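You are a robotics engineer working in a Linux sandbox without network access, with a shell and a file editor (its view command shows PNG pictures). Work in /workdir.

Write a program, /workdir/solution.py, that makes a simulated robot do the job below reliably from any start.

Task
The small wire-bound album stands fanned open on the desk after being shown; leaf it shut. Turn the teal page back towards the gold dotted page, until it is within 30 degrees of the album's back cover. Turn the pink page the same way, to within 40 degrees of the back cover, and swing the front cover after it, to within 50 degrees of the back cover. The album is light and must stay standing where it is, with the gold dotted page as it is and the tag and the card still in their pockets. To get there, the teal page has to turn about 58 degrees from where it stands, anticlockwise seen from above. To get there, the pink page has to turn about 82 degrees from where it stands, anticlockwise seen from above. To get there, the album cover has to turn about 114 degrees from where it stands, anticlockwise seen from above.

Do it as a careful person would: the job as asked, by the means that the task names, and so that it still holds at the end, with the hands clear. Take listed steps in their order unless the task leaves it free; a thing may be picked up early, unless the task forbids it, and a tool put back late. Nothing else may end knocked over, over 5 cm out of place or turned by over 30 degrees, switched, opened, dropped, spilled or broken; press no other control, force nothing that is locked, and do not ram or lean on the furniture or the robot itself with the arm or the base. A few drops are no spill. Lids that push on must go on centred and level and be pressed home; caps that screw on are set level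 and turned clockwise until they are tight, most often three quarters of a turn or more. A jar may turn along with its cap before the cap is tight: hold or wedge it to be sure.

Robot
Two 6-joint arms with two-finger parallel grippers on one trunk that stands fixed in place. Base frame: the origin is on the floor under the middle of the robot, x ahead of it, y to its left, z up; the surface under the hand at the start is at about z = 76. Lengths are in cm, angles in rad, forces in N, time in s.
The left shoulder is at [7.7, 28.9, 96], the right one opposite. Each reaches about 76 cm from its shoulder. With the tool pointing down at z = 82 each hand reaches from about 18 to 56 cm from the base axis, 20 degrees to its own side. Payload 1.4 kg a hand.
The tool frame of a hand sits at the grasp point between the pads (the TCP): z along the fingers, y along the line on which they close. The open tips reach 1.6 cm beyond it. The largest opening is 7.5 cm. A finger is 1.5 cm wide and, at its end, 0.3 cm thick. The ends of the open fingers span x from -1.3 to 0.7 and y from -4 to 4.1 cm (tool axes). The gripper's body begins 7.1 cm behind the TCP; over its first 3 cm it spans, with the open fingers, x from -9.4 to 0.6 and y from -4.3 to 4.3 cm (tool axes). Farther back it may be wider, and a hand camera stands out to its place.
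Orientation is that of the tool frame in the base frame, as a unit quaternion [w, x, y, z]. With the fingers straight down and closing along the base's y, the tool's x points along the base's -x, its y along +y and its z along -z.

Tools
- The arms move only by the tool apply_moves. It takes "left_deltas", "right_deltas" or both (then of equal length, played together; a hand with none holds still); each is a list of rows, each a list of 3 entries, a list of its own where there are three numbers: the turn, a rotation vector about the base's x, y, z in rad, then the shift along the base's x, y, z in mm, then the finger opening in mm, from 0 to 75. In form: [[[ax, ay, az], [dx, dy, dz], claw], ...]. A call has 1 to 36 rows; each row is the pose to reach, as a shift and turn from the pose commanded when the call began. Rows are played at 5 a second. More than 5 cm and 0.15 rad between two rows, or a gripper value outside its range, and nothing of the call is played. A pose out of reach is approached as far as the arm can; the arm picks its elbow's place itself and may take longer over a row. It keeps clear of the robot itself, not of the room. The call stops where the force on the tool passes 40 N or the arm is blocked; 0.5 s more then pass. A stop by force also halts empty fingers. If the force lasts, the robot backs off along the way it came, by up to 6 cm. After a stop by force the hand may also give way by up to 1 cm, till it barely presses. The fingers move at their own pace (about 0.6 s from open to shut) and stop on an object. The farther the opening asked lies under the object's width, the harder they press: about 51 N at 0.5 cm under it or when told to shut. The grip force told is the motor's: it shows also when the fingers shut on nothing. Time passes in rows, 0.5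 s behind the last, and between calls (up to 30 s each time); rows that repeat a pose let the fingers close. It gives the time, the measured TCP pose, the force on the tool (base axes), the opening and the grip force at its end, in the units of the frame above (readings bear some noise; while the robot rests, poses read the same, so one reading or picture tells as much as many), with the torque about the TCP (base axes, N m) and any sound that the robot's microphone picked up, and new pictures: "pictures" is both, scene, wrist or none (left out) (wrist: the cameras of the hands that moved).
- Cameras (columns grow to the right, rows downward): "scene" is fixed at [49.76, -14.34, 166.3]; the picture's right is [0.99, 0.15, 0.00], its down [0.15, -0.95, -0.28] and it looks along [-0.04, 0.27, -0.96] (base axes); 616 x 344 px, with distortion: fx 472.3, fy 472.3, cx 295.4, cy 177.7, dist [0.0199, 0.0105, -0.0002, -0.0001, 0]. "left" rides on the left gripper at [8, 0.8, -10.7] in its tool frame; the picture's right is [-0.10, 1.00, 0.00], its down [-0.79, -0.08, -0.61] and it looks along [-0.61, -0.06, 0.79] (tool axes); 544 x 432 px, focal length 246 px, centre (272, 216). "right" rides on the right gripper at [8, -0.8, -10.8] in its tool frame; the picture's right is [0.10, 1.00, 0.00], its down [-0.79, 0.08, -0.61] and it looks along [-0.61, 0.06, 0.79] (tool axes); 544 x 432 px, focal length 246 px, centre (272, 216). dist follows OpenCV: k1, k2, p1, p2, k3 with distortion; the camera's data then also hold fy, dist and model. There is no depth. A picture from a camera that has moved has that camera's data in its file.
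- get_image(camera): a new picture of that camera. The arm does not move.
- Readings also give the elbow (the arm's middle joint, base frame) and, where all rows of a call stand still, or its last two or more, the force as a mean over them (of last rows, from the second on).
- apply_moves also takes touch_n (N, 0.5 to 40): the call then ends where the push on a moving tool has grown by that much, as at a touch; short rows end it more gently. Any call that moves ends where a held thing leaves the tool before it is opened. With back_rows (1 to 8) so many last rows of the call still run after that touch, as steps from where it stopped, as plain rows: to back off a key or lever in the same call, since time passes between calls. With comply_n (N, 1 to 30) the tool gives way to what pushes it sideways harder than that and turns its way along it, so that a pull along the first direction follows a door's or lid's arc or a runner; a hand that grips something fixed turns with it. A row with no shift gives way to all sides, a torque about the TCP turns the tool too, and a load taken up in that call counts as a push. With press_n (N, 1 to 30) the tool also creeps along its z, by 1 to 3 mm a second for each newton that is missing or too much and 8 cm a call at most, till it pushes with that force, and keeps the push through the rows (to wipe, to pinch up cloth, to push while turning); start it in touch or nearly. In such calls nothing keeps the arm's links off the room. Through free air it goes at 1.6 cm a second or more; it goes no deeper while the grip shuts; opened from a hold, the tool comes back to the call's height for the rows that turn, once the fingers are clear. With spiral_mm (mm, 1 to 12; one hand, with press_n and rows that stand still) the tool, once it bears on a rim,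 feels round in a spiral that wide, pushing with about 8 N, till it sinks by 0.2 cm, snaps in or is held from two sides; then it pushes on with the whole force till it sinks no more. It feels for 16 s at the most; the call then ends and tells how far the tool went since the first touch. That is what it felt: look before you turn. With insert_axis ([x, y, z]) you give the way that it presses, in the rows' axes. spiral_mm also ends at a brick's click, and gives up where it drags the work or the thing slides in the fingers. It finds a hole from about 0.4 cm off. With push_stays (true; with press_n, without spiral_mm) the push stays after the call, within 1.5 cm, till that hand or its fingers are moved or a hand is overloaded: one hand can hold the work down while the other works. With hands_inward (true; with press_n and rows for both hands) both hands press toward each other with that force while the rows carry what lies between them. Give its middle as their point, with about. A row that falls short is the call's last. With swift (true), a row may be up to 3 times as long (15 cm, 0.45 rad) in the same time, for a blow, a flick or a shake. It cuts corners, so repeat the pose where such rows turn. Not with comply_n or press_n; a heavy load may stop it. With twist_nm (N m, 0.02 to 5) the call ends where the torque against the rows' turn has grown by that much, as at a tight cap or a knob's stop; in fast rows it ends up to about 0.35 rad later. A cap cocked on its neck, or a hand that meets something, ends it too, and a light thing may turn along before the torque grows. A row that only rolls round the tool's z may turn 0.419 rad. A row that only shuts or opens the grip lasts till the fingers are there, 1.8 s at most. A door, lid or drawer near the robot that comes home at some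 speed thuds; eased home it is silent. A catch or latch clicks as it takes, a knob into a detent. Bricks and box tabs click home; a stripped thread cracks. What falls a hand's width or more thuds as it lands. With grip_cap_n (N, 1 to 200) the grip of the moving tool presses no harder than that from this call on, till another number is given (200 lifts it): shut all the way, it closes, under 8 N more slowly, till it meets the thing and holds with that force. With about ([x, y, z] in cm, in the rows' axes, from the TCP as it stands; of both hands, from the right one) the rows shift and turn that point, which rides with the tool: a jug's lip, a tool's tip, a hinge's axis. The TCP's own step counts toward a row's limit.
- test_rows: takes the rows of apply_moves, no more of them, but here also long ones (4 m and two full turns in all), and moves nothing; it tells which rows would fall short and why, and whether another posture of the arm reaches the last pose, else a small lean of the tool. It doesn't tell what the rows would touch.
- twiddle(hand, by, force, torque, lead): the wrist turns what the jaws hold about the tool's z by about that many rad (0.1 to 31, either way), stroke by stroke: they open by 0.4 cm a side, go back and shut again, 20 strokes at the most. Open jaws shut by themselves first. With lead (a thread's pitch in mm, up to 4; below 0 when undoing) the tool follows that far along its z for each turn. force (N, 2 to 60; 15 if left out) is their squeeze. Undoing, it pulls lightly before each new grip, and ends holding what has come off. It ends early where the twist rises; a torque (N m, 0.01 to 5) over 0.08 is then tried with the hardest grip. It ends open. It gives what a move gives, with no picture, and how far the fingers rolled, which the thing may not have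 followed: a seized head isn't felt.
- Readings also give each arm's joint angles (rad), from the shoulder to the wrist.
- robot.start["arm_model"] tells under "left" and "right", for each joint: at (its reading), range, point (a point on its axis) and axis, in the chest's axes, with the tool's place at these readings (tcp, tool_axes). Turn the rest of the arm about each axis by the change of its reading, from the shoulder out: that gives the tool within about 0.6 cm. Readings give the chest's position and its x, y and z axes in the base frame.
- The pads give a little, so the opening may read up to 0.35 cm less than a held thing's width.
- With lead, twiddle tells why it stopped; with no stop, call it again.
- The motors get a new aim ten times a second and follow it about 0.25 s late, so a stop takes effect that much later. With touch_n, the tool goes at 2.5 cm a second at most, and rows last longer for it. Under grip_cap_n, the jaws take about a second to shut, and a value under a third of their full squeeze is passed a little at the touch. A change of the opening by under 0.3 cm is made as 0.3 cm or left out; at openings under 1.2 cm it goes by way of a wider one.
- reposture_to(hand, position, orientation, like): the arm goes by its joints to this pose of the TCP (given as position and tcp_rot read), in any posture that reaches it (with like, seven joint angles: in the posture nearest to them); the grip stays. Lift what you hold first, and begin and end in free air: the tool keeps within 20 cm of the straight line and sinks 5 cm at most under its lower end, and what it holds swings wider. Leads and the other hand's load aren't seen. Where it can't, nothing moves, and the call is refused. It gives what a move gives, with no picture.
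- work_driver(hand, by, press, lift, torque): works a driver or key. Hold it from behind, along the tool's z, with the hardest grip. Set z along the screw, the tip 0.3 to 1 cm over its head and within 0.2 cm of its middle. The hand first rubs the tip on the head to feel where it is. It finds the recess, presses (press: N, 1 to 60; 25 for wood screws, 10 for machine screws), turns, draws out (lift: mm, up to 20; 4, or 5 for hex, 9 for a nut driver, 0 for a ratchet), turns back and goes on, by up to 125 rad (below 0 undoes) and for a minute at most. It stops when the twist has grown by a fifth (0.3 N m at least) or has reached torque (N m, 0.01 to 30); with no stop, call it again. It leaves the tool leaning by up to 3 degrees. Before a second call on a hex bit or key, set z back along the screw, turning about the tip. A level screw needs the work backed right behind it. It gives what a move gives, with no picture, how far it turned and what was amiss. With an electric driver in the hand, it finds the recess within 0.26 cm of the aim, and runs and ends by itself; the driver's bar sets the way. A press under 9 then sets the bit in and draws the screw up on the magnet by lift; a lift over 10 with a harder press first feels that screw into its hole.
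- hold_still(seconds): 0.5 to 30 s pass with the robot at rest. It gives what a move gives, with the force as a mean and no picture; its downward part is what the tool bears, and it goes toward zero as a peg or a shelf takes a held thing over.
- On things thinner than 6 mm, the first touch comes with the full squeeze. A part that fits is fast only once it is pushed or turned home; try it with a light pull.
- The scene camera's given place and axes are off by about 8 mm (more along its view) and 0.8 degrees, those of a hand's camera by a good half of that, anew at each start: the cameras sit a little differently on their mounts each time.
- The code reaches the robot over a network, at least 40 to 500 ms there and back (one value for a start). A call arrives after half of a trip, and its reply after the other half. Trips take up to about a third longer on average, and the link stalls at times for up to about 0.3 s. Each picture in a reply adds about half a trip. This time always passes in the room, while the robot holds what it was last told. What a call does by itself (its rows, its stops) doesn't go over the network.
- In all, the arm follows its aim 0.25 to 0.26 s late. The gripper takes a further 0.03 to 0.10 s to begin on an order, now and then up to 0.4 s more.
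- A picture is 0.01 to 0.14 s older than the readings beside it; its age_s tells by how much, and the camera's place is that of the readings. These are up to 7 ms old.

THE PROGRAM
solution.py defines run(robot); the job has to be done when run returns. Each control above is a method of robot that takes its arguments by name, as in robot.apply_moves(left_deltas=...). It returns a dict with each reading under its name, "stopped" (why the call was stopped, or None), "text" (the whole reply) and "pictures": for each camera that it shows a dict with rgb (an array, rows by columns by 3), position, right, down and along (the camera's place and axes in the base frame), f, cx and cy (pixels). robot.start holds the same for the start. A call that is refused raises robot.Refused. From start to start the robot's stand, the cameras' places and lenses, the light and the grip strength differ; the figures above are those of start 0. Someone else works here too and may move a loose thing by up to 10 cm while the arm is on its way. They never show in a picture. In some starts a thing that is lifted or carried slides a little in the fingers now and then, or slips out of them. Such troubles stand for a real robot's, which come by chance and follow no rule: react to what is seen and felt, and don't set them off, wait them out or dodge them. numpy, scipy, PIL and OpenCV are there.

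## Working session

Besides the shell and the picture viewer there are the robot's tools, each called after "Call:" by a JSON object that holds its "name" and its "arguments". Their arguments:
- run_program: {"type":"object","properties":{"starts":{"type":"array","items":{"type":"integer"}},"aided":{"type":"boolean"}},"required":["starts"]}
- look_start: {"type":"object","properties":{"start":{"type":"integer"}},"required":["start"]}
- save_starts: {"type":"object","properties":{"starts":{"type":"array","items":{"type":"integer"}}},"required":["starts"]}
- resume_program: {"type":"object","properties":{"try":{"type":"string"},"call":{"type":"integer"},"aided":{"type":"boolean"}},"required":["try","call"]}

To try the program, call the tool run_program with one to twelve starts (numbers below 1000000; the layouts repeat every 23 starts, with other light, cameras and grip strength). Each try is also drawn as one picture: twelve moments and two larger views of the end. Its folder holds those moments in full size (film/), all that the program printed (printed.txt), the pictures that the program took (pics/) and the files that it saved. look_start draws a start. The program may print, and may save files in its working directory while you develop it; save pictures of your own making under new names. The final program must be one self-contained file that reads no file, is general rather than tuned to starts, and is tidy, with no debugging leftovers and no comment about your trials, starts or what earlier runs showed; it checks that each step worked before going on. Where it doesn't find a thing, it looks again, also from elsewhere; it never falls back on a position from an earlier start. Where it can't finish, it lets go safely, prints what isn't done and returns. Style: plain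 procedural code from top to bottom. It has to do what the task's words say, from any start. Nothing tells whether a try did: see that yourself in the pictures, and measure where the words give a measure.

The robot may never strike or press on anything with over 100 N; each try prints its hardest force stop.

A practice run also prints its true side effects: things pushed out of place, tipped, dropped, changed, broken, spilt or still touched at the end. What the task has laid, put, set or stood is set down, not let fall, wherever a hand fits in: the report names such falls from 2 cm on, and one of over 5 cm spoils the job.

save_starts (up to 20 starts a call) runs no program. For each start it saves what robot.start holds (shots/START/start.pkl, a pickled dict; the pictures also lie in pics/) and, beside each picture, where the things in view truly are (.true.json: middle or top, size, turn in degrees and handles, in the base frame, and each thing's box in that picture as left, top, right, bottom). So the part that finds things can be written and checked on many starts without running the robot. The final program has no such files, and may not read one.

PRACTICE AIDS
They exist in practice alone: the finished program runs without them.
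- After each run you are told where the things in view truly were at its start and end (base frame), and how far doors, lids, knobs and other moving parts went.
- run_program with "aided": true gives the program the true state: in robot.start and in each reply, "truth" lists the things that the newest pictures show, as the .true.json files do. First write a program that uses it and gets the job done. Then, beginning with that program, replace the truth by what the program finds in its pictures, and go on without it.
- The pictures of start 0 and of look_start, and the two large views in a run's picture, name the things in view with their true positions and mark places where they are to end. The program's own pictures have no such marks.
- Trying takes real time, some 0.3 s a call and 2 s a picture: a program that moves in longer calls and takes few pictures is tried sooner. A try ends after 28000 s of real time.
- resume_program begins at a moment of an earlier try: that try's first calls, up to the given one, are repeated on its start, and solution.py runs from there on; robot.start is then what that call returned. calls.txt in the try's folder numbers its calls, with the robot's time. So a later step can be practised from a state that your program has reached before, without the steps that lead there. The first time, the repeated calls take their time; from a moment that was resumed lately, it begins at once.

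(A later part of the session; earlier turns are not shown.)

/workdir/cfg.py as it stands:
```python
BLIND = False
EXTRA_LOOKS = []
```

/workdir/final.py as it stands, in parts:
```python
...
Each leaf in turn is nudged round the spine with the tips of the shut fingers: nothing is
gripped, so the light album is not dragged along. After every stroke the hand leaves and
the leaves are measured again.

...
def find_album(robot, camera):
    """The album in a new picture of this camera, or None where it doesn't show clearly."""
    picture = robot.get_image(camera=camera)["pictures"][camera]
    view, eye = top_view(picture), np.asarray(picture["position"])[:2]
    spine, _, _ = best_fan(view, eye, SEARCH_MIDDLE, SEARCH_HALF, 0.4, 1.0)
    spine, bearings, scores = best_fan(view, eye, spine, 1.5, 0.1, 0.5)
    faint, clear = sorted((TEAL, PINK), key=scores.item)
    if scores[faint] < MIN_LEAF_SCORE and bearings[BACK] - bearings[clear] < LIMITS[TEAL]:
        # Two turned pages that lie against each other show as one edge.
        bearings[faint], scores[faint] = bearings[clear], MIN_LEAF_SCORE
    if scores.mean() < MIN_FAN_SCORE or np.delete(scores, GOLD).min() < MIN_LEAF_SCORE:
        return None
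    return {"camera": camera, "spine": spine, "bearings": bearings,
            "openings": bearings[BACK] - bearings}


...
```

```bash
cd /workdir && python3 - <<'EOF'
s = open('final.py').read()
def rep(a, b):
    global s
    assert s.count(a) == 1, a
    s = s.replace(a, b)
rep('''After every stroke the hand leaves and
the leaves are measured again.''', '''After every stroke the hand withdraws
and the leaves are measured again.''')
rep('key=scores.item)', 'key=lambda page: scores[page])')
open('final.py', 'w').write(s)
EOF
cp final.py solution.py; sed -n 1,60p solution.py; echo ...; sed -n 128,172p solution.py; echo ...; sed -n 370,420p solution.py; grep -n -i "truth\|open(\|pickle\|debug" solution.py; python3 -c "print([(s,s%23) for s in (2001,2004,2007,2024,3001,3011,4203,5555,6014,7777,88888,123456)])"
```

```text
"""Leaf a standing, wire-bound album shut.

The album is found by the bright top edges of its leaves, which fan out from the spine.
Each leaf in turn is nudged round the spine with the tips of the shut fingers: nothing is
gripped, so the light album is not dragged along. After every stroke the hand withdraws
and the leaves are measured again.

Lengths are in cm and angles in degrees. A bearing is a direction on the desk,
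anticlockwise from the base's x; a leaf's opening is its angle from the back cover.
"""
import cv2
import numpy as np
from scipy.spatial.transform import Rotation

# The leaves in the order of the binding, and what the job asks of them.
BACK, GOLD, TEAL, PINK, COVER = range(5)
NAMES = {TEAL: "teal page", PINK: "pink page", COVER: "front cover"}
LIMITS = {TEAL: 30.0, PINK: 40.0, COVER: 50.0}
GOALS = {TEAL: 15.0, PINK: 23.0, COVER: 32.0}
GOAL_TOLERANCE = 4.0
LEAF_SPACING = 8.0

# The album's shape: how high it stands, how far each leaf lies beside the spine's axis
# (anticlockwise) and the stretch of its top edge that tag, ribbon and neighbours leave bare.
DESK_Z = 76.0
TOP_Z = DESK_Z + 12.45
LEAF_OFFSETS = (0.95, 0.65, 0.45, 0.2, -0.55)
LEAF_EDGES = ((0.5, 18.0), (8.0, 18.0), (1.5, 18.0), (8.0, 19.0), (0.5, 19.5))

# The search: the square within the arms' reach where the spine may stand, the least angle
# at which two edges are told apart, and the most by which the gold page stands off the back.
SEARCH_MIDDLE = np.array([58.0, 0.0])
SEARCH_HALF = 22.0
VIEW_HALF = SEARCH_HALF + 25.0
VIEW_STEP = 0.1
MIN_GAP = 3.0
GOLD_GAP = 12.0
MIN_FAN_SCORE = 0.58
MIN_LEAF_SCORE = 0.33

# A stroke's stations (the fingertip's distance from the spine and its height), the gap that
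# the finger needs between two leaves and how far behind a leaf it goes in.
HOVER = (23.0, TOP_Z + 8.5)
ENTRY = (22.0, TOP_Z - 0.5)
PUSH = (14.0, TOP_Z - 4.0)
FINGER_GAP = 15.0
STANDOFF = 20.0

# How far a stroke stops short while camera and arm aren't matched, and the strokes' bounds.
FIRST_STROKE_MARGIN = 14.0
MAX_LEAD = 18.0
MAX_SWEEP = 145.0
MAX_STROKES = 8

# The arms. Poses are a TCP position with the hand's heading, pitch and roll.
FINGERTIP = 1.6
MAX_WRIST_YAW = 40.0
SHOULDERS = {"left": np.array([6.0, 30.0]), "right": np.array([6.0, -30.0])}
RESTS = {"left": ([32.0, 42.0, 100.0], (25, 35, 0)),
         "right": ([32.0, -42.0, 100.0], (-25, 35, 0))}
...
            before = np.maximum.accumulate(totals[leaf - 1], axis=0)
        totals[leaf, :gap] = -np.inf
        totals[leaf, gap:] += before[:-gap]
    index, spine = np.unravel_index(totals[COVER].argmax(), totals[COVER].shape)
    chosen = [index]
    for leaf in (PINK, TEAL, GOLD, BACK):
        high = chosen[0] - gap
        low = max(high - span, 0) if leaf == BACK else 0
        chosen.insert(0, low + totals[leaf, low:high + 1, spine].argmax())
    scores = np.diff(totals[np.arange(len(chosen)), chosen, spine], prepend=0.0)
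    return spines[spine], bearings[chosen], scores


def find_album(robot, camera):
    """The album in a new picture of this camera, or None where it doesn't show clearly."""
    picture = robot.get_image(camera=camera)["pictures"][camera]
    view, eye = top_view(picture), np.asarray(picture["position"])[:2]
    spine, _, _ = best_fan(view, eye, SEARCH_MIDDLE, SEARCH_HALF, 0.4, 1.0)
    spine, bearings, scores = best_fan(view, eye, spine, 1.5, 0.1, 0.5)
    faint, clear = sorted((TEAL, PINK), key=lambda page: scores[page])
    if scores[faint] < MIN_LEAF_SCORE and bearings[BACK] - bearings[clear] < LIMITS[TEAL]:
        # Two turned pages that lie against each other show as one edge.
        bearings[faint], scores[faint] = bearings[clear], MIN_LEAF_SCORE
    if scores.mean() < MIN_FAN_SCORE or np.delete(scores, GOLD).min() < MIN_LEAF_SCORE:
        return None
    return {"camera": camera, "spine": spine, "bearings": bearings,
            "openings": bearings[BACK] - bearings}


def locate_album(robot):
    """Find the album from overhead, or failing that with a hand's camera held above it."""
    for _ in range(2):
        album = find_album(robot, "scene") or find_album(robot, "scene")
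        for hand, lookout in LOOKOUTS.items():
            if album is None:
                swing_to(robot, hand, lookout)
                album = find_album(robot, hand)
                swing_to(robot, hand, RESTS[hand])
        if album is not None:
            return album
    return None


def same_place(album, other):
    """Whether two sightings have the spine and the back cover alike, as far as cameras agree."""
...


def shut_album(robot):
    """Do the job; return the list of what isn't done."""
    if not all([withdraw(robot, hand) for hand in RESTS]):
        return ["a hand is blocked, so no leaf is turned"]
    first = album = locate_album(robot)
    if album is None:
        return ["the album isn't found, so no leaf is turned"]
    undone, leads = [], {}
    for leaf in NAMES:
        album, trouble = turn_leaf(robot, album, leaf, leads)
        if trouble:
            undone.append(f"stopped at the {NAMES[leaf]}: {trouble}")
            break
    for leaf, name in NAMES.items():
        opening = album["openings"][leaf]
        print(f"{name}: last seen {opening:.0f} degrees from the back cover")
        if opening > LIMITS[leaf]:
            undone.append(f"the {name} isn't within {LIMITS[leaf]:.0f} degrees")
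    if abs(album["openings"][GOLD] - first["openings"][GOLD]) > 5.0:
        undone.append("the gold dotted page has turned")
    turned = abs(album["bearings"][BACK] - first["bearings"][BACK])
    if np.linalg.norm(album["spine"] - first["spine"]) > 4.5 or turned > 15.0:
        undone.append("the album doesn't stand where it was first seen")
    return undone


def run(robot):
    try:
        undone = shut_album(robot)
    except robot.Refused as refusal:
        undone = [f"the album isn't shut: a move was refused ({refusal})"]
        for hand in RESTS:
            try:
                withdraw(robot, hand)
            except robot.Refused:
                undone.append(f"the {hand} hand isn't back at its rest")
    print("Not done: " + "; ".join(undone) if undone else "The album is shut.")
[(2001, 0), (2004, 3), (2007, 6), (2024, 0), (3001, 11), (3011, 21), (4203, 17), (5555, 12), (6014, 11), (7777, 3), (88888, 16), (123456, 15)]
```

Call:
{"name": "run_program", "arguments": {"starts": [2001,2004,2007,2024,3001,3011,4203,5555,6014,7777,88888,123456]}}

```text
start 2001: the program ran to its end; ended at 147 s after 82 calls; force stops 0; side effects: none; picture: runs/014_start2001/film.png
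truly, at the start (base frame, cm): teal page middle [59.4, 2.8, 82.3], turned to 70.0 degrees (shut 0.0, open 182.0); pink page middle [58.7, 8.0, 82.0], turned to 100.0 degrees (shut 0.0, open 186.0); album cover middle [60.2, 14.8, 82.2], turned to 139.3 degrees (shut 0.0, open 194.0); journal card middle [56.7, 1.3, 84.8], turned -150.0 degrees; blank chipboard tag middle [53.8, -44.0, 76.4], turned -87.0 degrees; dotted tag middle [61.6, 8.2, 84.0], turned -180.0 degrees; metal table lamp middle [70.0, 38.4, 108.1], turned -90.0 degrees
truly, at the end (base frame, cm): teal page middle [67.6, -2.3, 82.3], turned to 15.1 degrees (shut 0.0, open 182.0); pink page middle [65.7, -1.2, 82.0], turned to 25.6 degrees (shut 0.0, open 186.0); album cover middle [63.4, -1.4, 82.2], turned to 35.2 degrees (shut 0.0, open 194.0); blank chipboard tag middle [53.8, -44.0, 76.4], turned -87.0 degrees; blank chipboard tag middle [54.2, -53.5, 76.4], turned -92.0 degrees; craft mat middle [58.0, -53.5, 76.1], turned -90.0 degrees; metal table lamp middle [70.0, 38.4, 108.1], turned -90.0 degrees; blank chipboard tag middle [54.6, -63.0, 76.4], turned -85.0 degrees; lamp button middle [67.6, 34.3, 78.9], slid to -0.0 (shut 0.0, open 0.4); lid middle [74.0, -48.2, 85.6], turned -59.0 degrees; lid middle [74.6, -39.0, 85.6], turned -112.0 degrees
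truly, parts that move: teal page turns from 0 (shut) to 182 (open) degrees: 70 at the start, 14.5 to 70 on the way, 15.1 at the end; pink page turns from 0 (shut) to 186 (open) degrees: 100 at the start, 25.1 to 101.7 on the way, 25.6 at the end; album cover turns from 0 (shut) to 194 (open) degrees: 139.3 at the start, 35.2 to 141.2 on the way, 35.2 at the end; lamp button slides from 0 (shut) to 4 (open) mm: -0 at the start, -0 to -0 on the way, -0 at the end; gold dotted page turns from 0 (shut) to 178 (open) degrees: 3.2 at the start, 3.1 to 3.5 on the way, 3.5 at the end; white drawer slides from 0 (shut) to 240 (open) mm: 0 at the start, 0 to 0 on the way, 0 at the end; purple drawer slides from 0 (shut) to 240 (open) mm: 0 at the start, 0 to 0 on the way, 0 at the end; tickets drawer slides from 0 (shut) to 240 (open) mm: 0 at the start, 0 to 0 on the way, 0 at the end
teal page: last seen 16 degrees from the back cover
pink page: last seen 26 degrees from the back cover
front cover: last seen 35 degrees from the back cover
The album is shut.

start 2004: the program ran to its end; ended at 180 s after 97 calls; force stops 0; side effects: none; picture: runs/014_start2004/film.png
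truly, at the start (base frame, cm): teal page middle [59.4, 2.8, 82.3], turned to 70.0 degrees (shut 0.0, open 182.0); pink page middle [58.7, 8.0, 82.0], turned to 100.0 degrees (shut 0.0, open 186.0); album cover middle [60.2, 14.8, 82.2], turned to 139.3 degrees (shut 0.0, open 194.0); journal card middle [56.7, 1.3, 84.8], turned -150.0 degrees; dotted tag middle [61.6, 8.2, 84.0], turned -180.0 degrees; scrapbook album middle [69.5, -1.2, 82.2], turned -90.0 degrees; gold dotted page middle [69.5, -1.6, 82.6], turned to 3.2 degrees (shut 0.0, open 178.0)
truly, at the end (base frame, cm): teal page middle [68.3, -2.1, 82.3], turned to 11.4 degrees (shut 0.0, open 182.0); pink page middle [67.7, -1.3, 82.0], turned to 12.7 degrees (shut 0.0, open 186.0); album cover middle [64.4, -1.7, 82.2], turned to 28.5 degrees (shut 0.0, open 194.0); blank chipboard tag middle [53.8, -44.0, 76.4], turned -87.0 degrees; blank chipboard tag middle [54.2, -53.5, 76.4], turned -92.0 degrees; craft mat middle [58.0, -53.5, 76.1], turned -90.0 degrees; metal table lamp middle [70.0, 38.4, 108.1], turned -90.0 degrees; blank chipboard tag middle [54.6, -63.0, 76.4], turned -85.0 degrees
truly, parts that move: teal page turns from 0 (shut) to 182 (open) degrees: 70 at the start, 10.6 to 70.1 on the way, 11.4 at the end; pink page turns from 0 (shut) to 186 (open) degrees: 100 at the start, 11.9 to 103.6 on the way, 12.7 at the end; album cover turns from 0 (shut) to 194 (open) degrees: 139.3 at the start, 28.5 to 140.2 on the way, 28.5 at the end; gold dotted page turns from 0 (shut) to 178 (open) degrees: 3.2 at the start, 3.2 to 3.8 on the way, 3.4 at the end; tickets drawer slides from 0 (shut) to 240 (open) mm: 0 at the start, 0 to 0 on the way, 0 at the end; clips drawer slides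 from 0 (shut) to 240 (open) mm: -0 at the start, -0 to -0 on the way, -0 at the end; purple drawer slides from 0 (shut) to 240 (open) mm: 0 at the start, 0 to 0 on the way, 0 at the end; white drawer slides from 0 (shut) to 240 (open) mm: 0 at the start, 0 to 0 on the way, 0 at the end
teal page: last seen 10 degrees from the back cover
pink page: last seen 14 degrees from the back cover
front cover: last seen 29 degrees from the back cover
The album is shut.

start 2007: the program ran to its end; ended at 127 s after 82 calls; force stops 0; side effects: none; picture: runs/014_start2007/film.png
truly, at the start (base frame, cm): teal page middle [59.4, 2.8, 82.3], turned to 70.0 degrees (shut 0.0, open 182.0); pink page middle [58.7, 8.0, 82.0], turned to 100.0 degrees (shut 0.0, open 186.0); album cover middle [60.2, 14.8, 82.2], turned to 139.3 degrees (shut 0.0, open 194.0); journal card middle [56.7, 1.3, 84.8], turned -150.0 degrees; dotted tag middle [61.6, 8.2, 84.0], turned -180.0 degrees; scrapbook album middle [69.5, -1.2, 82.2], turned -90.0 degrees
truly, at the end (base frame, cm): teal page middle [67.3, -2.3, 82.3], turned to 15.8 degrees (shut 0.0, open 182.0); pink page middle [65.3, -1.2, 82.0], turned to 26.4 degrees (shut 0.0, open 186.0); album cover middle [63.0, -1.5, 82.2], turned to 35.5 degrees (shut 0.0, open 194.0); blank chipboard tag middle [53.8, -44.0, 76.4], turned -87.0 degrees; blank chipboard tag middle [54.2, -53.5, 76.4], turned -92.0 degrees; craft mat middle [58.0, -53.5, 76.1], turned -90.0 degrees; metal table lamp middle [70.0, 38.4, 108.1], turned -90.0 degrees; blank chipboard tag middle [54.6, -63.0, 76.4], turned -85.0 degrees; lid middle [74.0, -48.2, 85.6], turned -59.0 degrees
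truly, parts that move: teal page turns from 0 (shut) to 182 (open) degrees: 70 at the start, 15 to 70 on the way, 15.8 at the end; pink page turns from 0 (shut) to 186 (open) degrees: 100 at the start, 26 to 101.9 on the way, 26.4 at the end; album cover turns from 0 (shut) to 194 (open) degrees: 139.3 at the start, 35.5 to 141.4 on the way, 35.5 at the end; gold dotted page turns from 0 (shut) to 178 (open) degrees: 3.2 at the start, 3.2 to 3.7 on the way, 3.5 at the end; white drawer slides from 0 (shut) to 240 (open) mm: 0 at the start, 0 to 0 on the way, 0 at the end; purple drawer slides from 0 (shut) to 240 (open) mm: 0 at the start, 0 to 0 on the way, 0 at the end; tickets drawer slides from 0 (shut) to 240 (open) mm: 0 at the start, 0 to 0 on the way, 0 at the end; twine drawer slides from 0 (shut) to 240 (open) mm: 0 at the start, 0 to 0 on the way, 0 at the end
teal page: last seen 16 degrees from the back cover
pink page: last seen 27 degrees from the back cover
front cover: last seen 36 degrees from the back cover
The album is shut.

start 2024: the program ran to its end; ended at 161 s after 82 calls; force stops 0; side effects: none; picture: runs/014_start2024/film.png
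truly, at the start (base frame, cm): teal page middle [59.4, 2.8, 82.3], turned to 70.0 degrees (shut 0.0, open 182.0); pink page middle [58.7, 8.0, 82.0], turned to 100.0 degrees (shut 0.0, open 186.0); album cover middle [60.2, 14.8, 82.2], turned to 139.3 degrees (shut 0.0, open 194.0); journal card middle [56.7, 1.3, 84.8], turned -150.0 degrees; dotted tag middle [61.6, 8.2, 84.0], turned -180.0 degrees; scrapbook album middle [69.5, -1.2, 82.2], turned -90.0 degrees; gold dotted page middle [69.5, -1.6, 82.6], turned to 3.2 degrees (shut 0.0, open 178.0)
truly, at the end (base frame, cm): teal page middle [67.3, -2.3, 82.3], turned to 15.5 degrees (shut 0.0, open 182.0); pink page middle [65.5, -1.3, 82.0], turned to 24.8 degrees (shut 0.0, open 186.0); album cover middle [63.1, -1.6, 82.2], turned to 34.9 degrees (shut 0.0, open 194.0); blank chipboard tag middle [53.8, -44.0, 76.4], turned -87.0 degrees; blank chipboard tag middle [54.2, -53.5, 76.4], turned -92.0 degrees; craft mat middle [58.0, -53.5, 76.1], turned -90.0 degrees; metal table lamp middle [70.0, 38.4, 108.1], turned -90.0 degrees; blank chipboard tag middle [54.6, -63.0, 76.4], turned -85.0 degrees; lamp button middle [67.6, 34.3, 78.9], slid to -0.0 (shut 0.0, open 0.4); lid middle [74.0, -48.2, 85.6], turned -59.0 degrees
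truly, parts that move: teal page turns from 0 (shut) to 182 (open) degrees: 70 at the start, 14.8 to 70 on the way, 15.5 at the end; pink page turns from 0 (shut) to 186 (open) degrees: 100 at the start, 24.4 to 102.4 on the way, 24.8 at the end; album cover turns from 0 (shut) to 194 (open) degrees: 139.3 at the start, 34.9 to 142 on the way, 34.9 at the end; gold dotted page turns from 0 (shut) to 178 (open) degrees: 3.2 at the start, 3.2 to 3.5 on the way, 3.5 at the end; lamp button slides from 0 (shut) to 4 (open) mm: -0 at the start, -0 to -0 on the way, -0 at the end; white drawer slides from 0 (shut) to 240 (open) mm: 0 at the start, 0 to 0 on the way, 0 at the end; twine drawer slides from 0 (shut) to 240 (open) mm: 0 at the start, 0 to 0 on the way, 0 at the end; purple drawer slides from 0 (shut) to 240 (open) mm: 0 at the start, 0 to 0 on the way, 0 at the end
teal page: last seen 16 degrees from the back cover
pink page: last seen 26 degrees from the back cover
front cover: last seen 36 degrees from the back cover
The album is shut.

start 3001: the program ran to its end; ended at 128 s after 82 calls; force stops 0; side effects: none; picture: runs/014_start3001/film.png
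truly, at the start (base frame, cm): teal page middle [54.4, -7.2, 82.3], turned to 70.0 degrees (shut 0.0, open 182.0); pink page middle [53.7, -2.0, 82.0], turned to 100.0 degrees (shut 0.0, open 186.0); album cover middle [55.2, 4.8, 82.2], turned to 139.3 degrees (shut 0.0, open 194.0); journal card middle [51.7, -8.7, 84.8], turned -150.0 degrees; dotted tag middle [56.6, -1.8, 84.0], turned -180.0 degrees; gold dotted page middle [64.5, -11.6, 82.6], turned to 3.2 degrees (shut 0.0, open 178.0); scrapbook album middle [64.5, -11.2, 82.2], turned -90.0 degrees; blank chipboard tag middle [48.8, -54.0, 76.4], turned -87.0 degrees; metal table lamp middle [65.0, 28.4, 108.1], turned -90.0 degrees; scrapbook layout middle [75.5, -23.5, 91.3], turned -90.0 degrees
truly, at the end (base frame, cm): teal page middle [62.6, -12.3, 82.3], turned to 14.2 degrees (shut 0.0, open 182.0); pink page middle [61.0, -11.4, 82.0], turned to 21.8 degrees (shut 0.0, open 186.0); album cover middle [58.8, -11.8, 82.2], turned to 31.0 degrees (shut 0.0, open 194.0); blank chipboard tag middle [48.8, -54.0, 76.4], turned -87.0 degrees; metal table lamp middle [65.0, 28.4, 108.1], turned -90.0 degrees; blank chipboard tag middle [49.2, -63.5, 76.4], turned -92.0 degrees; craft mat middle [53.0, -63.5, 76.1], turned -90.0 degrees; lid middle [69.6, -49.0, 85.6], turned -112.0 degrees; metal table lamp cord middle [54.9, 69.4, 76.9]; blank chipboard tag middle [49.6, -73.0, 76.4], turned -85.0 degrees; lid middle [69.0, -58.2, 85.6], turned -59.0 degrees; white paint bottle middle [69.6, -49.0, 81.0], turned -112.0 degrees; lid middle [71.2, -53.6, 85.6], turned -80.0 degrees; journal card middle [62.3, -15.1, 84.8], turned -93.0 degrees
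truly, parts that move: teal page turns from 0 (shut) to 182 (open) degrees: 70 at the start, 12.7 to 70 on the way, 14.2 at the end; pink page turns from 0 (shut) to 186 (open) degrees: 100 at the start, 21.3 to 102.2 on the way, 21.8 at the end; album cover turns from 0 (shut) to 194 (open) degrees: 139.3 at the start, 31 to 141 on the way, 31 at the end; gold dotted page turns from 0 (shut) to 178 (open) degrees: 3.2 at the start, 3.1 to 3.5 on the way, 3.1 at the end; twine drawer slides from 0 (shut) to 240 (open) mm: 0 at the start, 0 to 0 on the way, 0 at the end; tickets drawer slides from 0 (shut) to 240 (open) mm: 0 at the start, 0 to 0 on the way, 0 at the end; clips drawer slides from 0 (shut) to 240 (open) mm: -0 at the start, -0 to -0 on the way, -0 at the end; purple drawer slides from 0 (shut) to 240 (open) mm: 0 at the start, 0 to 0 on the way, 0 at the end
teal page: last seen 14 degrees from the back cover
pink page: last seen 22 degrees from the back cover
front cover: last seen 31 degrees from the back cover
The album is shut.

start 3011: the program ran to its end; ended at 146 s after 82 calls; force stops 0; side effects: none; picture: runs/014_start3011/film.png
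truly, at the start (base frame, cm): teal page middle [54.4, -2.2, 82.3], turned to 70.0 degrees (shut 0.0, open 182.0); pink page middle [53.7, 3.0, 82.0], turned to 100.0 degrees (shut 0.0, open 186.0); album cover middle [55.2, 9.9, 82.2], turned to 139.3 degrees (shut 0.0, open 194.0); journal card middle [51.7, -3.7, 84.8], turned -150.0 degrees; dotted tag middle [56.6, 3.2, 84.0], turned -180.0 degrees; gold dotted page middle [64.5, -6.6, 82.6], turned to 3.2 degrees (shut 0.0, open 178.0); blank chipboard tag middle [48.8, -49.0, 76.4], turned -87.0 degrees; scrapbook album middle [64.5, -6.2, 82.2], turned -90.0 degrees; scrapbook layout middle [75.5, -18.5, 91.3], turned -90.0 degrees; lid middle [69.6, -44.0, 85.6], turned -112.0 degrees
truly, at the end (base frame, cm): teal page middle [62.0, -7.3, 82.3], turned to 16.3 degrees (shut 0.0, open 182.0); pink page middle [60.4, -6.3, 82.0], turned to 24.8 degrees (shut 0.0, open 186.0); album cover middle [58.1, -6.7, 82.2], turned to 33.9 degrees (shut 0.0, open 194.0); blank chipboard tag middle [48.8, -49.0, 76.4], turned -87.0 degrees; blank chipboard tag middle [49.2, -58.5, 76.4], turned -92.0 degrees; metal table lamp middle [65.0, 33.4, 108.1], turned -90.0 degrees; craft mat middle [53.0, -58.5, 76.1], turned -90.0 degrees; blank chipboard tag middle [49.6, -68.0, 76.4], turned -85.0 degrees; lid middle [69.6, -44.0, 85.6], turned -112.0 degrees; lamp button middle [62.6, 29.3, 78.9], slid to -0.0 (shut 0.0, open 0.4); lid middle [69.0, -53.2, 85.6], turned -59.0 degrees; lid middle [71.2, -48.6, 85.6], turned -80.0 degrees; white paint bottle middle [69.6, -44.0, 81.0], turned -112.0 degrees; pink paint bottle middle [69.0, -53.2, 81.0], turned -59.0 degrees; teal paint bottle middle [71.2, -48.6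, 81.0], turned -80.0 degrees
truly, parts that move: teal page turns from 0 (shut) to 182 (open) degrees: 70 at the start, 15.7 to 70 on the way, 16.3 at the end; pink page turns from 0 (shut) to 186 (open) degrees: 100 at the start, 24.6 to 101.9 on the way, 24.8 at the end; album cover turns from 0 (shut) to 194 (open) degrees: 139.3 at the start, 33.9 to 141.9 on the way, 33.9 at the end; gold dotted page turns from 0 (shut) to 178 (open) degrees: 3.2 at the start, 3.1 to 3.6 on the way, 3.1 at the end; lamp button slides from 0 (shut) to 4 (open) mm: -0 at the start, -0 to -0 on the way, -0 at the end; tickets drawer slides from 0 (shut) to 240 (open) mm: 0 at the start, 0 to 0 on the way, 0 at the end; clips drawer slides from 0 (shut) to 240 (open) mm: -0 at the start, -0 to -0 on the way, -0 at the end; white drawer slides from 0 (shut) to 240 (open) mm: 0 at the start, 0 to 0 on the way, 0 at the end
teal page: last seen 16 degrees from the back cover
pink page: last seen 25 degrees from the back cover
front cover: last seen 34 degrees from the back cover
The album is shut.

start 4203: the program ran to its end; ended at 131 s after 82 calls; force stops 0; side effects: none; picture: runs/014_start4203/film.png
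truly, at the start (base frame, cm): teal page middle [54.4, -7.2, 82.3], turned to 70.0 degrees (shut 0.0, open 182.0); pink page middle [53.7, -2.0, 82.0], turned to 100.0 degrees (shut 0.0, open 186.0); album cover middle [55.2, 4.8, 82.2], turned to 139.3 degrees (shut 0.0, open 194.0); journal card middle [51.7, -8.7, 84.8], turned -150.0 degrees; dotted tag middle [56.6, -1.8, 84.0], turned -180.0 degrees; gold dotted page middle [64.5, -11.6, 82.6], turned to 3.2 degrees (shut 0.0, open 178.0); scrapbook album middle [64.5, -11.2, 82.2], turned -90.0 degrees; blank chipboard tag middle [48.8, -54.0, 76.4], turned -87.0 degrees; scrapbook layout middle [75.5, -23.5, 91.3], turned -90.0 degrees; metal table lamp middle [65.0, 28.4, 108.1], turned -90.0 degrees; lamp button middle [62.6, 24.3, 78.9], slid to -0.0 (shut 0.0, open 0.4); lid middle [69.6, -49.0, 85.6], turned -112.0 degrees
truly, at the end (base frame, cm): teal page middle [62.3, -12.3, 82.3], turned to 15.7 degrees (shut 0.0, open 182.0); pink page middle [60.6, -11.3, 82.0], turned to 24.5 degrees (shut 0.0, open 186.0); album cover middle [58.2, -11.5, 82.2], turned to 35.1 degrees (shut 0.0, open 194.0); blank chipboard tag middle [48.8, -54.0, 76.4], turned -87.0 degrees; metal table lamp middle [65.0, 28.4, 108.1], turned -90.0 degrees; blank chipboard tag middle [49.2, -63.5, 76.4], turned -92.0 degrees; craft mat middle [53.0, -63.5, 76.1], turned -90.0 degrees; lid middle [69.6, -49.0, 85.6], turned -112.0 degrees; lamp button middle [62.6, 24.3, 78.9], slid to -0.0 (shut 0.0, open 0.4); lid middle [69.0, -58.2, 85.6], turned -59.0 degrees; blank chipboard tag middle [49.6, -73.0, 76.4], turned -85.0 degrees; journal card middle [61.9, -15.2, 84.8], turned -95.0 degrees; metal table lamp cord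 middle [54.9, 69.4, 76.9]; white paint bottle middle [69.6, -49.0, 81.0], turned -112.0 degrees; lid middle [71.2, -53.6, 85.6], turned -80.0 degrees
truly, parts that move: teal page turns from 0 (shut) to 182 (open) degrees: 70 at the start, 15.3 to 70 on the way, 15.7 at the end; pink page turns from 0 (shut) to 186 (open) degrees: 100 at the start, 24.3 to 102 on the way, 24.5 at the end; album cover turns from 0 (shut) to 194 (open) degrees: 139.3 at the start, 35.1 to 141.4 on the way, 35.1 at the end; gold dotted page turns from 0 (shut) to 178 (open) degrees: 3.2 at the start, 3.2 to 3.8 on the way, 3.4 at the end; lamp button slides from 0 (shut) to 4 (open) mm: -0 at the start, -0 to -0 on the way, -0 at the end; white drawer slides from 0 (shut) to 240 (open) mm: 0 at the start, 0 to 0 on the way, 0 at the end; purple drawer slides from 0 (shut) to 240 (open) mm: 0 at the start, 0 to 0 on the way, 0 at the end; twine drawer slides from 0 (shut) to 240 (open) mm: 0 at the start, 0 to 0 on the way, 0 at the end
teal page: last seen 16 degrees from the back cover
pink page: last seen 24 degrees from the back cover
front cover: last seen 34 degrees from the back cover
The album is shut.

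start 5555: the program ran to its end; ended at 150 s after 82 calls; force stops 0; side effects: none; picture: runs/014_start5555/film.png
truly, at the start (base frame, cm): teal page middle [54.4, -2.2, 82.3], turned to 70.0 degrees (shut 0.0, open 182.0); pink page middle [53.7, 3.0, 82.0], turned to 100.0 degrees (shut 0.0, open 186.0); album cover middle [55.2, 9.9, 82.2], turned to 139.3 degrees (shut 0.0, open 194.0); journal card middle [51.7, -3.7, 84.8], turned -150.0 degrees; dotted tag middle [56.6, 3.2, 84.0], turned -180.0 degrees; blank chipboard tag middle [48.8, -49.0, 76.4], turned -87.0 degrees; gold dotted page middle [64.5, -6.6, 82.6], turned to 3.2 degrees (shut 0.0, open 178.0); scrapbook album middle [64.5, -6.2, 82.2], turned -90.0 degrees; scrapbook layout middle [75.5, -18.5, 91.3], turned -90.0 degrees; lid middle [69.6, -44.0, 85.6], turned -112.0 degrees
truly, at the end (base frame, cm): teal page middle [62.6, -7.3, 82.3], turned to 14.7 degrees (shut 0.0, open 182.0); pink page middle [60.7, -6.2, 82.0], turned to 25.2 degrees (shut 0.0, open 186.0); album cover middle [58.4, -6.5, 82.2], turned to 34.6 degrees (shut 0.0, open 194.0); blank chipboard tag middle [48.8, -49.0, 76.4], turned -87.0 degrees; blank chipboard tag middle [49.2, -58.5, 76.4], turned -92.0 degrees; metal table lamp middle [65.0, 33.4, 108.1], turned -90.0 degrees; craft mat middle [53.0, -58.5, 76.1], turned -90.0 degrees; lamp button middle [62.6, 29.3, 78.9], slid to -0.0 (shut 0.0, open 0.4); blank chipboard tag middle [49.6, -68.0, 76.4], turned -85.0 degrees; lid middle [69.6, -44.0, 85.6], turned -112.0 degrees; lid middle [69.0, -53.2, 85.6], turned -59.0 degrees; lid middle [71.2, -48.6, 85.6], turned -80.0 degrees; white paint bottle middle [69.6,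 -44.0, 81.0], turned -112.0 degrees; pink paint bottle middle [69.0, -53.2, 81.0], turned -59.0 degrees; teal paint bottle middle [71.2, -48.6, 81.0], turned -80.0 degrees; lamp shade middle [65.0, 33.4, 128.9], turned to 0.0 degrees (shut 0.0, open 360.0)
truly, parts that move: teal page turns from 0 (shut) to 182 (open) degrees: 70 at the start, 13.9 to 70 on the way, 14.7 at the end; pink page turns from 0 (shut) to 186 (open) degrees: 100 at the start, 24.7 to 101.5 on the way, 25.2 at the end; album cover turns from 0 (shut) to 194 (open) degrees: 139.3 at the start, 34.6 to 140.7 on the way, 34.6 at the end; gold dotted page turns from 0 (shut) to 178 (open) degrees: 3.2 at the start, 3.2 to 3.6 on the way, 3.6 at the end; lamp button slides from 0 (shut) to 4 (open) mm: -0 at the start, -0 to -0 on the way, -0 at the end; twine drawer slides from 0 (shut) to 240 (open) mm: 0 at the start, 0 to 0 on the way, 0 at the end; clips drawer slides from 0 (shut) to 240 (open) mm: -0 at the start, -0 to -0 on the way, -0 at the end; white drawer slides from 0 (shut) to 240 (open) mm: 0 at the start, 0 to 0 on the way, 0 at the end
teal page: last seen 15 degrees from the back cover
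pink page: last seen 25 degrees from the back cover
front cover: last seen 34 degrees from the back cover
The album is shut.

start 6014: the program ran to its end; ended at 123 s after 82 calls; force stops 0; side effects: none; picture: runs/014_start6014/film.png
truly, at the start (base frame, cm): teal page middle [54.4, -7.2, 82.3], turned to 70.0 degrees (shut 0.0, open 182.0); pink page middle [53.7, -2.0, 82.0], turned to 100.0 degrees (shut 0.0, open 186.0); album cover middle [55.2, 4.8, 82.2], turned to 139.3 degrees (shut 0.0, open 194.0); journal card middle [51.7, -8.7, 84.8], turned -150.0 degrees; dotted tag middle [56.6, -1.8, 84.0], turned -180.0 degrees; blank chipboard tag middle [48.8, -54.0, 76.4], turned -87.0 degrees; gold dotted page middle [64.5, -11.6, 82.6], turned to 3.2 degrees (shut 0.0, open 178.0); scrapbook album middle [64.5, -11.2, 82.2], turned -90.0 degrees; lid middle [69.6, -49.0, 85.6], turned -112.0 degrees; scrapbook layout middle [75.5, -23.5, 91.3], turned -90.0 degrees; blank chipboard tag middle [49.2, -63.5, 76.4], turned -92.0 degrees; white paint bottle middle [69.6, -49.0, 81.0], turned -112.0 degrees; metal table lamp middle [65.0, 28.4, 108.1], turned -90.0 degrees; craft mat middle [53.0, -63.5, 76.1], turned -90.0 degrees
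truly, at the end (base frame, cm): teal page middle [62.5, -12.3, 82.3], turned to 14.6 degrees (shut 0.0, open 182.0); pink page middle [60.6, -11.3, 82.0], turned to 24.3 degrees (shut 0.0, open 186.0); album cover middle [58.6, -11.8, 82.2], turned to 31.8 degrees (shut 0.0, open 194.0); blank chipboard tag middle [48.8, -54.0, 76.4], turned -87.0 degrees; metal table lamp middle [65.0, 28.4, 108.1], turned -90.0 degrees; blank chipboard tag middle [49.2, -63.5, 76.4], turned -92.0 degrees; craft mat middle [53.0, -63.5, 76.1], turned -90.0 degrees; lid middle [69.6, -49.0, 85.6], turned -112.0 degrees; metal table lamp cord middle [54.9, 69.4, 76.9]; blank chipboard tag middle [49.6, -73.0, 76.4], turned -85.0 degrees; lid middle [69.0, -58.2, 85.6], turned -59.0 degrees; white paint bottle middle [69.6, -49.0, 81.0], turned -112.0 degrees; lid middle [71.2, -53.6, 85.6], turned -80.0 degrees; journal card middle [62.2, -15.2, 84.8], turned -93.0 degrees
truly, parts that move: teal page turns from 0 (shut) to 182 (open) degrees: 70 at the start, 13.7 to 70 on the way, 14.6 at the end; pink page turns from 0 (shut) to 186 (open) degrees: 100 at the start, 23.8 to 102.2 on the way, 24.3 at the end; album cover turns from 0 (shut) to 194 (open) degrees: 139.3 at the start, 31.8 to 141.2 on the way, 31.8 at the end; gold dotted page turns from 0 (shut) to 178 (open) degrees: 3.2 at the start, 3.2 to 3.6 on the way, 3.4 at the end; twine drawer slides from 0 (shut) to 240 (open) mm: 0 at the start, 0 to 0 on the way, 0 at the end; clips drawer slides from 0 (shut) to 240 (open) mm: -0 at the start, -0 to -0 on the way, -0 at the end; pearls drawer slides from 0 (shut) to 240 (open) mm: 0 at the start, 0 to 0 on the way, 0 at the end; purple drawer slides from 0 (shut) to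 240 (open) mm: 0 at the start, 0 to 0 on the way, 0 at the end
teal page: last seen 15 degrees from the back cover
pink page: last seen 24 degrees from the back cover
front cover: last seen 32 degrees from the back cover
The album is shut.

start 7777: the program ran to its end; ended at 150 s after 82 calls; force stops 0; side effects: none; picture: runs/014_start7777/film.png
truly, at the start (base frame, cm): teal page middle [59.4, 2.8, 82.3], turned to 70.0 degrees (shut 0.0, open 182.0); pink page middle [58.7, 8.0, 82.0], turned to 100.0 degrees (shut 0.0, open 186.0); album cover middle [60.2, 14.8, 82.2], turned to 139.3 degrees (shut 0.0, open 194.0); journal card middle [56.7, 1.3, 84.8], turned -150.0 degrees; dotted tag middle [61.6, 8.2, 84.0], turned -180.0 degrees; scrapbook album middle [69.5, -1.2, 82.2], turned -90.0 degrees; gold dotted page middle [69.5, -1.6, 82.6], turned to 3.2 degrees (shut 0.0, open 178.0); blank chipboard tag middle [53.8, -44.0, 76.4], turned -87.0 degrees
truly, at the end (base frame, cm): teal page middle [67.2, -2.3, 82.3], turned to 15.7 degrees (shut 0.0, open 182.0); pink page middle [65.2, -1.2, 82.0], turned to 26.3 degrees (shut 0.0, open 186.0); album cover middle [62.9, -1.5, 82.2], turned to 35.5 degrees (shut 0.0, open 194.0); blank chipboard tag middle [53.8, -44.0, 76.4], turned -87.0 degrees; blank chipboard tag middle [54.2, -53.5, 76.4], turned -92.0 degrees; craft mat middle [58.0, -53.5, 76.1], turned -90.0 degrees; metal table lamp middle [70.0, 38.4, 108.1], turned -90.0 degrees; blank chipboard tag middle [54.6, -63.0, 76.4], turned -85.0 degrees; lamp button middle [67.6, 34.3, 78.9], slid to -0.0 (shut 0.0, open 0.4)
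truly, parts that move: teal page turns from 0 (shut) to 182 (open) degrees: 70 at the start, 15.1 to 70 on the way, 15.7 at the end; pink page turns from 0 (shut) to 186 (open) degrees: 100 at the start, 26 to 101.7 on the way, 26.3 at the end; album cover turns from 0 (shut) to 194 (open) degrees: 139.3 at the start, 35.5 to 141.4 on the way, 35.5 at the end; gold dotted page turns from 0 (shut) to 178 (open) degrees: 3.2 at the start, 2.6 to 3.3 on the way, 2.6 at the end; lamp button slides from 0 (shut) to 4 (open) mm: -0 at the start, -0 to -0 on the way, -0 at the end; clips drawer slides from 0 (shut) to 240 (open) mm: -0 at the start, -0 to -0 on the way, -0 at the end; purple drawer slides from 0 (shut) to 240 (open) mm: 0 at the start, 0 to 0 on the way, 0 at the end; white drawer slides from 0 (shut) to 240 (open) mm: 0 at the start, 0 to 0 on the way, 0 at the end
teal page: last seen 16 degrees from the back cover
pink page: last seen 27 degrees from the back cover
front cover: last seen 36 degrees from the back cover
The album is shut.

start 88888: the program ran to its end; ended at 127 s after 82 calls; force stops 0; side effects: none; picture: runs/014_start88888/film.png
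truly, at the start (base frame, cm): teal page middle [54.4, -2.2, 82.3], turned to 70.0 degrees (shut 0.0, open 182.0); pink page middle [53.7, 3.0, 82.0], turned to 100.0 degrees (shut 0.0, open 186.0); album cover middle [55.2, 9.8, 82.2], turned to 139.3 degrees (shut 0.0, open 194.0); journal card middle [51.7, -3.7, 84.8], turned -150.0 degrees; dotted tag middle [56.6, 3.2, 84.0], turned -180.0 degrees; gold dotted page middle [64.5, -6.6, 82.6], turned to 3.2 degrees (shut 0.0, open 178.0); scrapbook album middle [64.5, -6.2, 82.2], turned -90.0 degrees; blank chipboard tag middle [48.8, -49.0, 76.4], turned -87.0 degrees
truly, at the end (base frame, cm): teal page middle [62.1, -7.3, 82.3], turned to 16.7 degrees (shut 0.0, open 182.0); pink page middle [60.4, -6.3, 82.0], turned to 24.9 degrees (shut 0.0, open 186.0); album cover middle [58.2, -6.7, 82.2], turned to 34.1 degrees (shut 0.0, open 194.0); blank chipboard tag middle [48.8, -49.0, 76.4], turned -87.0 degrees; blank chipboard tag middle [49.2, -58.5, 76.4], turned -92.0 degrees; metal table lamp middle [65.0, 33.4, 108.1], turned -90.0 degrees; craft mat middle [53.0, -58.5, 76.1], turned -90.0 degrees; blank chipboard tag middle [49.6, -68.0, 76.4], turned -85.0 degrees; lid middle [69.6, -44.0, 85.6], turned -112.0 degrees; lid middle [69.0, -53.2, 85.6], turned -59.0 degrees; lid middle [71.2, -48.6, 85.6], turned -80.0 degrees; white paint bottle middle [69.6, -44.0, 81.0], turned -112.0 degrees; pink paint bottle middle [69.0, -53.2, 81.0], turned -59.0 degrees; lamp shade middle [65.0, 33.4, 128.9], turned to 0.0 degrees (shut 0.0, open 360.0); teal paint bottle middle [71.2, -48.6, 81.0], turned -80.0 degrees
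truly, parts that move: teal page turns from 0 (shut) to 182 (open) degrees: 70 at the start, 15.9 to 70 on the way, 16.7 at the end; pink page turns from 0 (shut) to 186 (open) degrees: 100 at the start, 24.5 to 102 on the way, 24.9 at the end; album cover turns from 0 (shut) to 194 (open) degrees: 139.3 at the start, 34.1 to 141.8 on the way, 34.1 at the end; gold dotted page turns from 0 (shut) to 178 (open) degrees: 3.2 at the start, 3.2 to 3.4 on the way, 3.4 at the end; lamp shade turns from 0 (shut) to 360 (open) degrees: 0 at the start, 0 to 0 on the way, 0 at the end; twine drawer slides from 0 (shut) to 240 (open) mm: 0 at the start, 0 to 0 on the way, 0 at the end; tickets drawer slides from 0 (shut) to 240 (open) mm: 0 at the start, 0 to 0 on the way, 0 at the end; clips drawer slides from 0 (shut) to 240 (open) mm: -0 at the start, -0 to -0 on the way, -0 at the end
teal page: last seen 16 degrees from the back cover
pink page: last seen 25 degrees from the back cover
front cover: last seen 34 degrees from the back cover
The album is shut.

start 123456: the program ran to its end; ended at 143 s after 82 calls; force stops 0; side effects: none; picture: runs/014_start123456/film.png
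truly, at the start (base frame, cm): teal page middle [54.4, -7.2, 82.3], turned to 70.0 degrees (shut 0.0, open 182.0); pink page middle [53.7, -2.0, 82.0], turned to 100.0 degrees (shut 0.0, open 186.0); album cover middle [55.2, 4.8, 82.2], turned to 139.3 degrees (shut 0.0, open 194.0); journal card middle [51.7, -8.7, 84.8], turned -150.0 degrees; dotted tag middle [56.6, -1.8, 84.0], turned -180.0 degrees; metal table lamp middle [65.0, 28.4, 108.1], turned -90.0 degrees; gold dotted page middle [64.5, -11.6, 82.6], turned to 3.2 degrees (shut 0.0, open 178.0); blank chipboard tag middle [48.8, -54.0, 76.4], turned -87.0 degrees; scrapbook album middle [64.5, -11.2, 82.2], turned -90.0 degrees; lamp button middle [62.6, 24.3, 78.9], slid to -0.0 (shut 0.0, open 0.4); metal table lamp cord middle [54.9, 69.4, 76.9]
truly, at the end (base frame, cm): teal page middle [63.0, -12.1, 82.3], turned to 13.5 degrees (shut 0.0, open 182.0); pink page middle [61.0, -11.1, 82.0], turned to 23.6 degrees (shut 0.0, open 186.0); album cover middle [58.9, -11.4, 82.2], turned to 32.1 degrees (shut 0.0, open 194.0); blank chipboard tag middle [48.8, -54.0, 76.4], turned -87.0 degrees; metal table lamp middle [65.0, 28.4, 108.1], turned -90.0 degrees; blank chipboard tag middle [49.2, -63.5, 76.4], turned -92.0 degrees; craft mat middle [53.0, -63.5, 76.1], turned -90.0 degrees; lamp button middle [62.6, 24.3, 78.9], slid to -0.0 (shut 0.0, open 0.4); lid middle [69.6, -49.0, 85.6], turned -112.0 degrees; metal table lamp cord middle [54.9, 69.4, 76.9]; blank chipboard tag middle [49.6, -73.0, 76.4], turned -85.0 degrees; lid middle [69.0, -58.2, 85.6], turned -59.0 degrees; lid middle [71.2, -53.6, 85.6], turned -80.0 degrees; white paint bottle middle [69.6, -49.0, 81.0], turned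 -112.0 degrees
truly, parts that move: teal page turns from 0 (shut) to 182 (open) degrees: 70 at the start, 12.3 to 70 on the way, 13.5 at the end; pink page turns from 0 (shut) to 186 (open) degrees: 100 at the start, 23.1 to 101.6 on the way, 23.6 at the end; album cover turns from 0 (shut) to 194 (open) degrees: 139.3 at the start, 32.1 to 140.3 on the way, 32.1 at the end; gold dotted page turns from 0 (shut) to 178 (open) degrees: 3.2 at the start, 3.2 to 3.7 on the way, 3.5 at the end; lamp button slides from 0 (shut) to 4 (open) mm: -0 at the start, -0 to -0 on the way, -0 at the end; purple drawer slides from 0 (shut) to 240 (open) mm: 0 at the start, 0 to 0 on the way, 0 at the end; twine drawer slides from 0 (shut) to 240 (open) mm: 0 at the start, 0 to 0 on the way, 0 at the end; tickets drawer slides from 0 (shut) to 240 (open) mm: 0 at the start, 0 to 0 on the way, 0 at the end
teal page: last seen 14 degrees from the back cover
pink page: last seen 24 degrees from the back cover
front cover: last seen 32 degrees from the back cover
The album is shut.
```

View /workdir/runs/014_start2004/film.png

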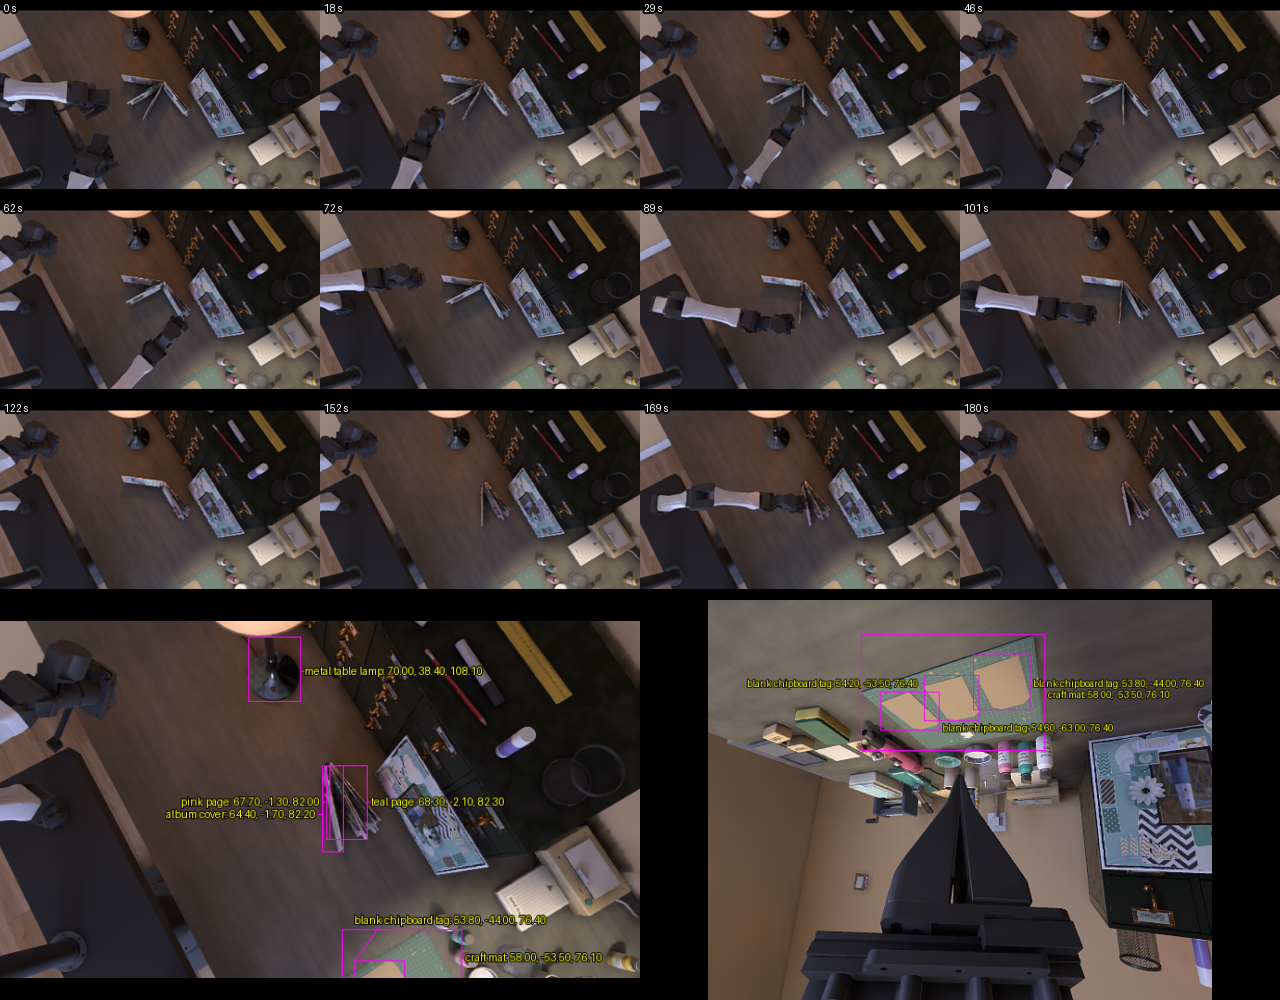

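```bash
cd /workdir && cp solution.py final_v2.py && cat final.py harness.py cfg.py > solution.py
```

```text
(no output)
```

Call:
{"name": "run_program", "arguments": {"starts": [2004], "aided": true}}

```text
start 2004: the program ran to its end; ended at 180 s after 97 calls; force stops 0; side effects: none; picture: runs/015_start2004/film.png
truly, at the start (base frame, cm): teal page middle [59.4, 2.8, 82.3], turned to 70.0 degrees (shut 0.0, open 182.0); pink page middle [58.7, 8.0, 82.0], turned to 100.0 degrees (shut 0.0, open 186.0); album cover middle [60.2, 14.8, 82.2], turned to 139.3 degrees (shut 0.0, open 194.0); journal card middle [56.7, 1.3, 84.8], turned -150.0 degrees; dotted tag middle [61.6, 8.2, 84.0], turned -180.0 degrees; scrapbook album middle [69.5, -1.2, 82.2], turned -90.0 degrees; gold dotted page middle [69.5, -1.6, 82.6], turned to 3.2 degrees (shut 0.0, open 178.0)
truly, at the end (base frame, cm): teal page middle [68.1, -2.0, 82.3], turned to 12.2 degrees (shut 0.0, open 182.0); pink page middle [67.5, -1.2, 82.0], turned to 13.5 degrees (shut 0.0, open 186.0); album cover middle [64.5, -1.7, 82.2], turned to 27.5 degrees (shut 0.0, open 194.0); blank chipboard tag middle [53.8, -44.0, 76.4], turned -87.0 degrees; blank chipboard tag middle [54.2, -53.5, 76.4], turned -92.0 degrees; craft mat middle [58.0, -53.5, 76.1], turned -90.0 degrees; metal table lamp middle [70.0, 38.4, 108.1], turned -90.0 degrees; blank chipboard tag middle [54.6, -63.0, 76.4], turned -85.0 degrees
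truly, parts that move: teal page turns from 0 (shut) to 182 (open) degrees: 70 at the start, 11.4 to 70 on the way, 12.2 at the end; pink page turns from 0 (shut) to 186 (open) degrees: 100 at the start, 12.7 to 102.2 on the way, 13.5 at the end; album cover turns from 0 (shut) to 194 (open) degrees: 139.3 at the start, 27.5 to 139.9 on the way, 27.5 at the end; gold dotted page turns from 0 (shut) to 178 (open) degrees: 3.2 at the start, 3.1 to 3.2 on the way, 3.1 at the end; tickets drawer slides from 0 (shut) to 240 (open) mm: 0 at the start, 0 to 0 on the way, 0 at the end; clips drawer slides from 0 (shut) to 240 (open) mm: -0 at the start, -0 to -0 on the way, -0 at the end; purple drawer slides from 0 (shut) to 240 (open) mm: 0 at the start, 0 to 0 on the way, 0 at the end; white drawer slides from 0 (shut) to 240 (open) mm: 0 at the start, 0 to 0 on the way, 0 at the end
teal page: last seen 12 degrees from the back cover
pink page: last seen 15 degrees from the back cover
front cover: last seen 28 degrees from the back cover
The album is shut.
```

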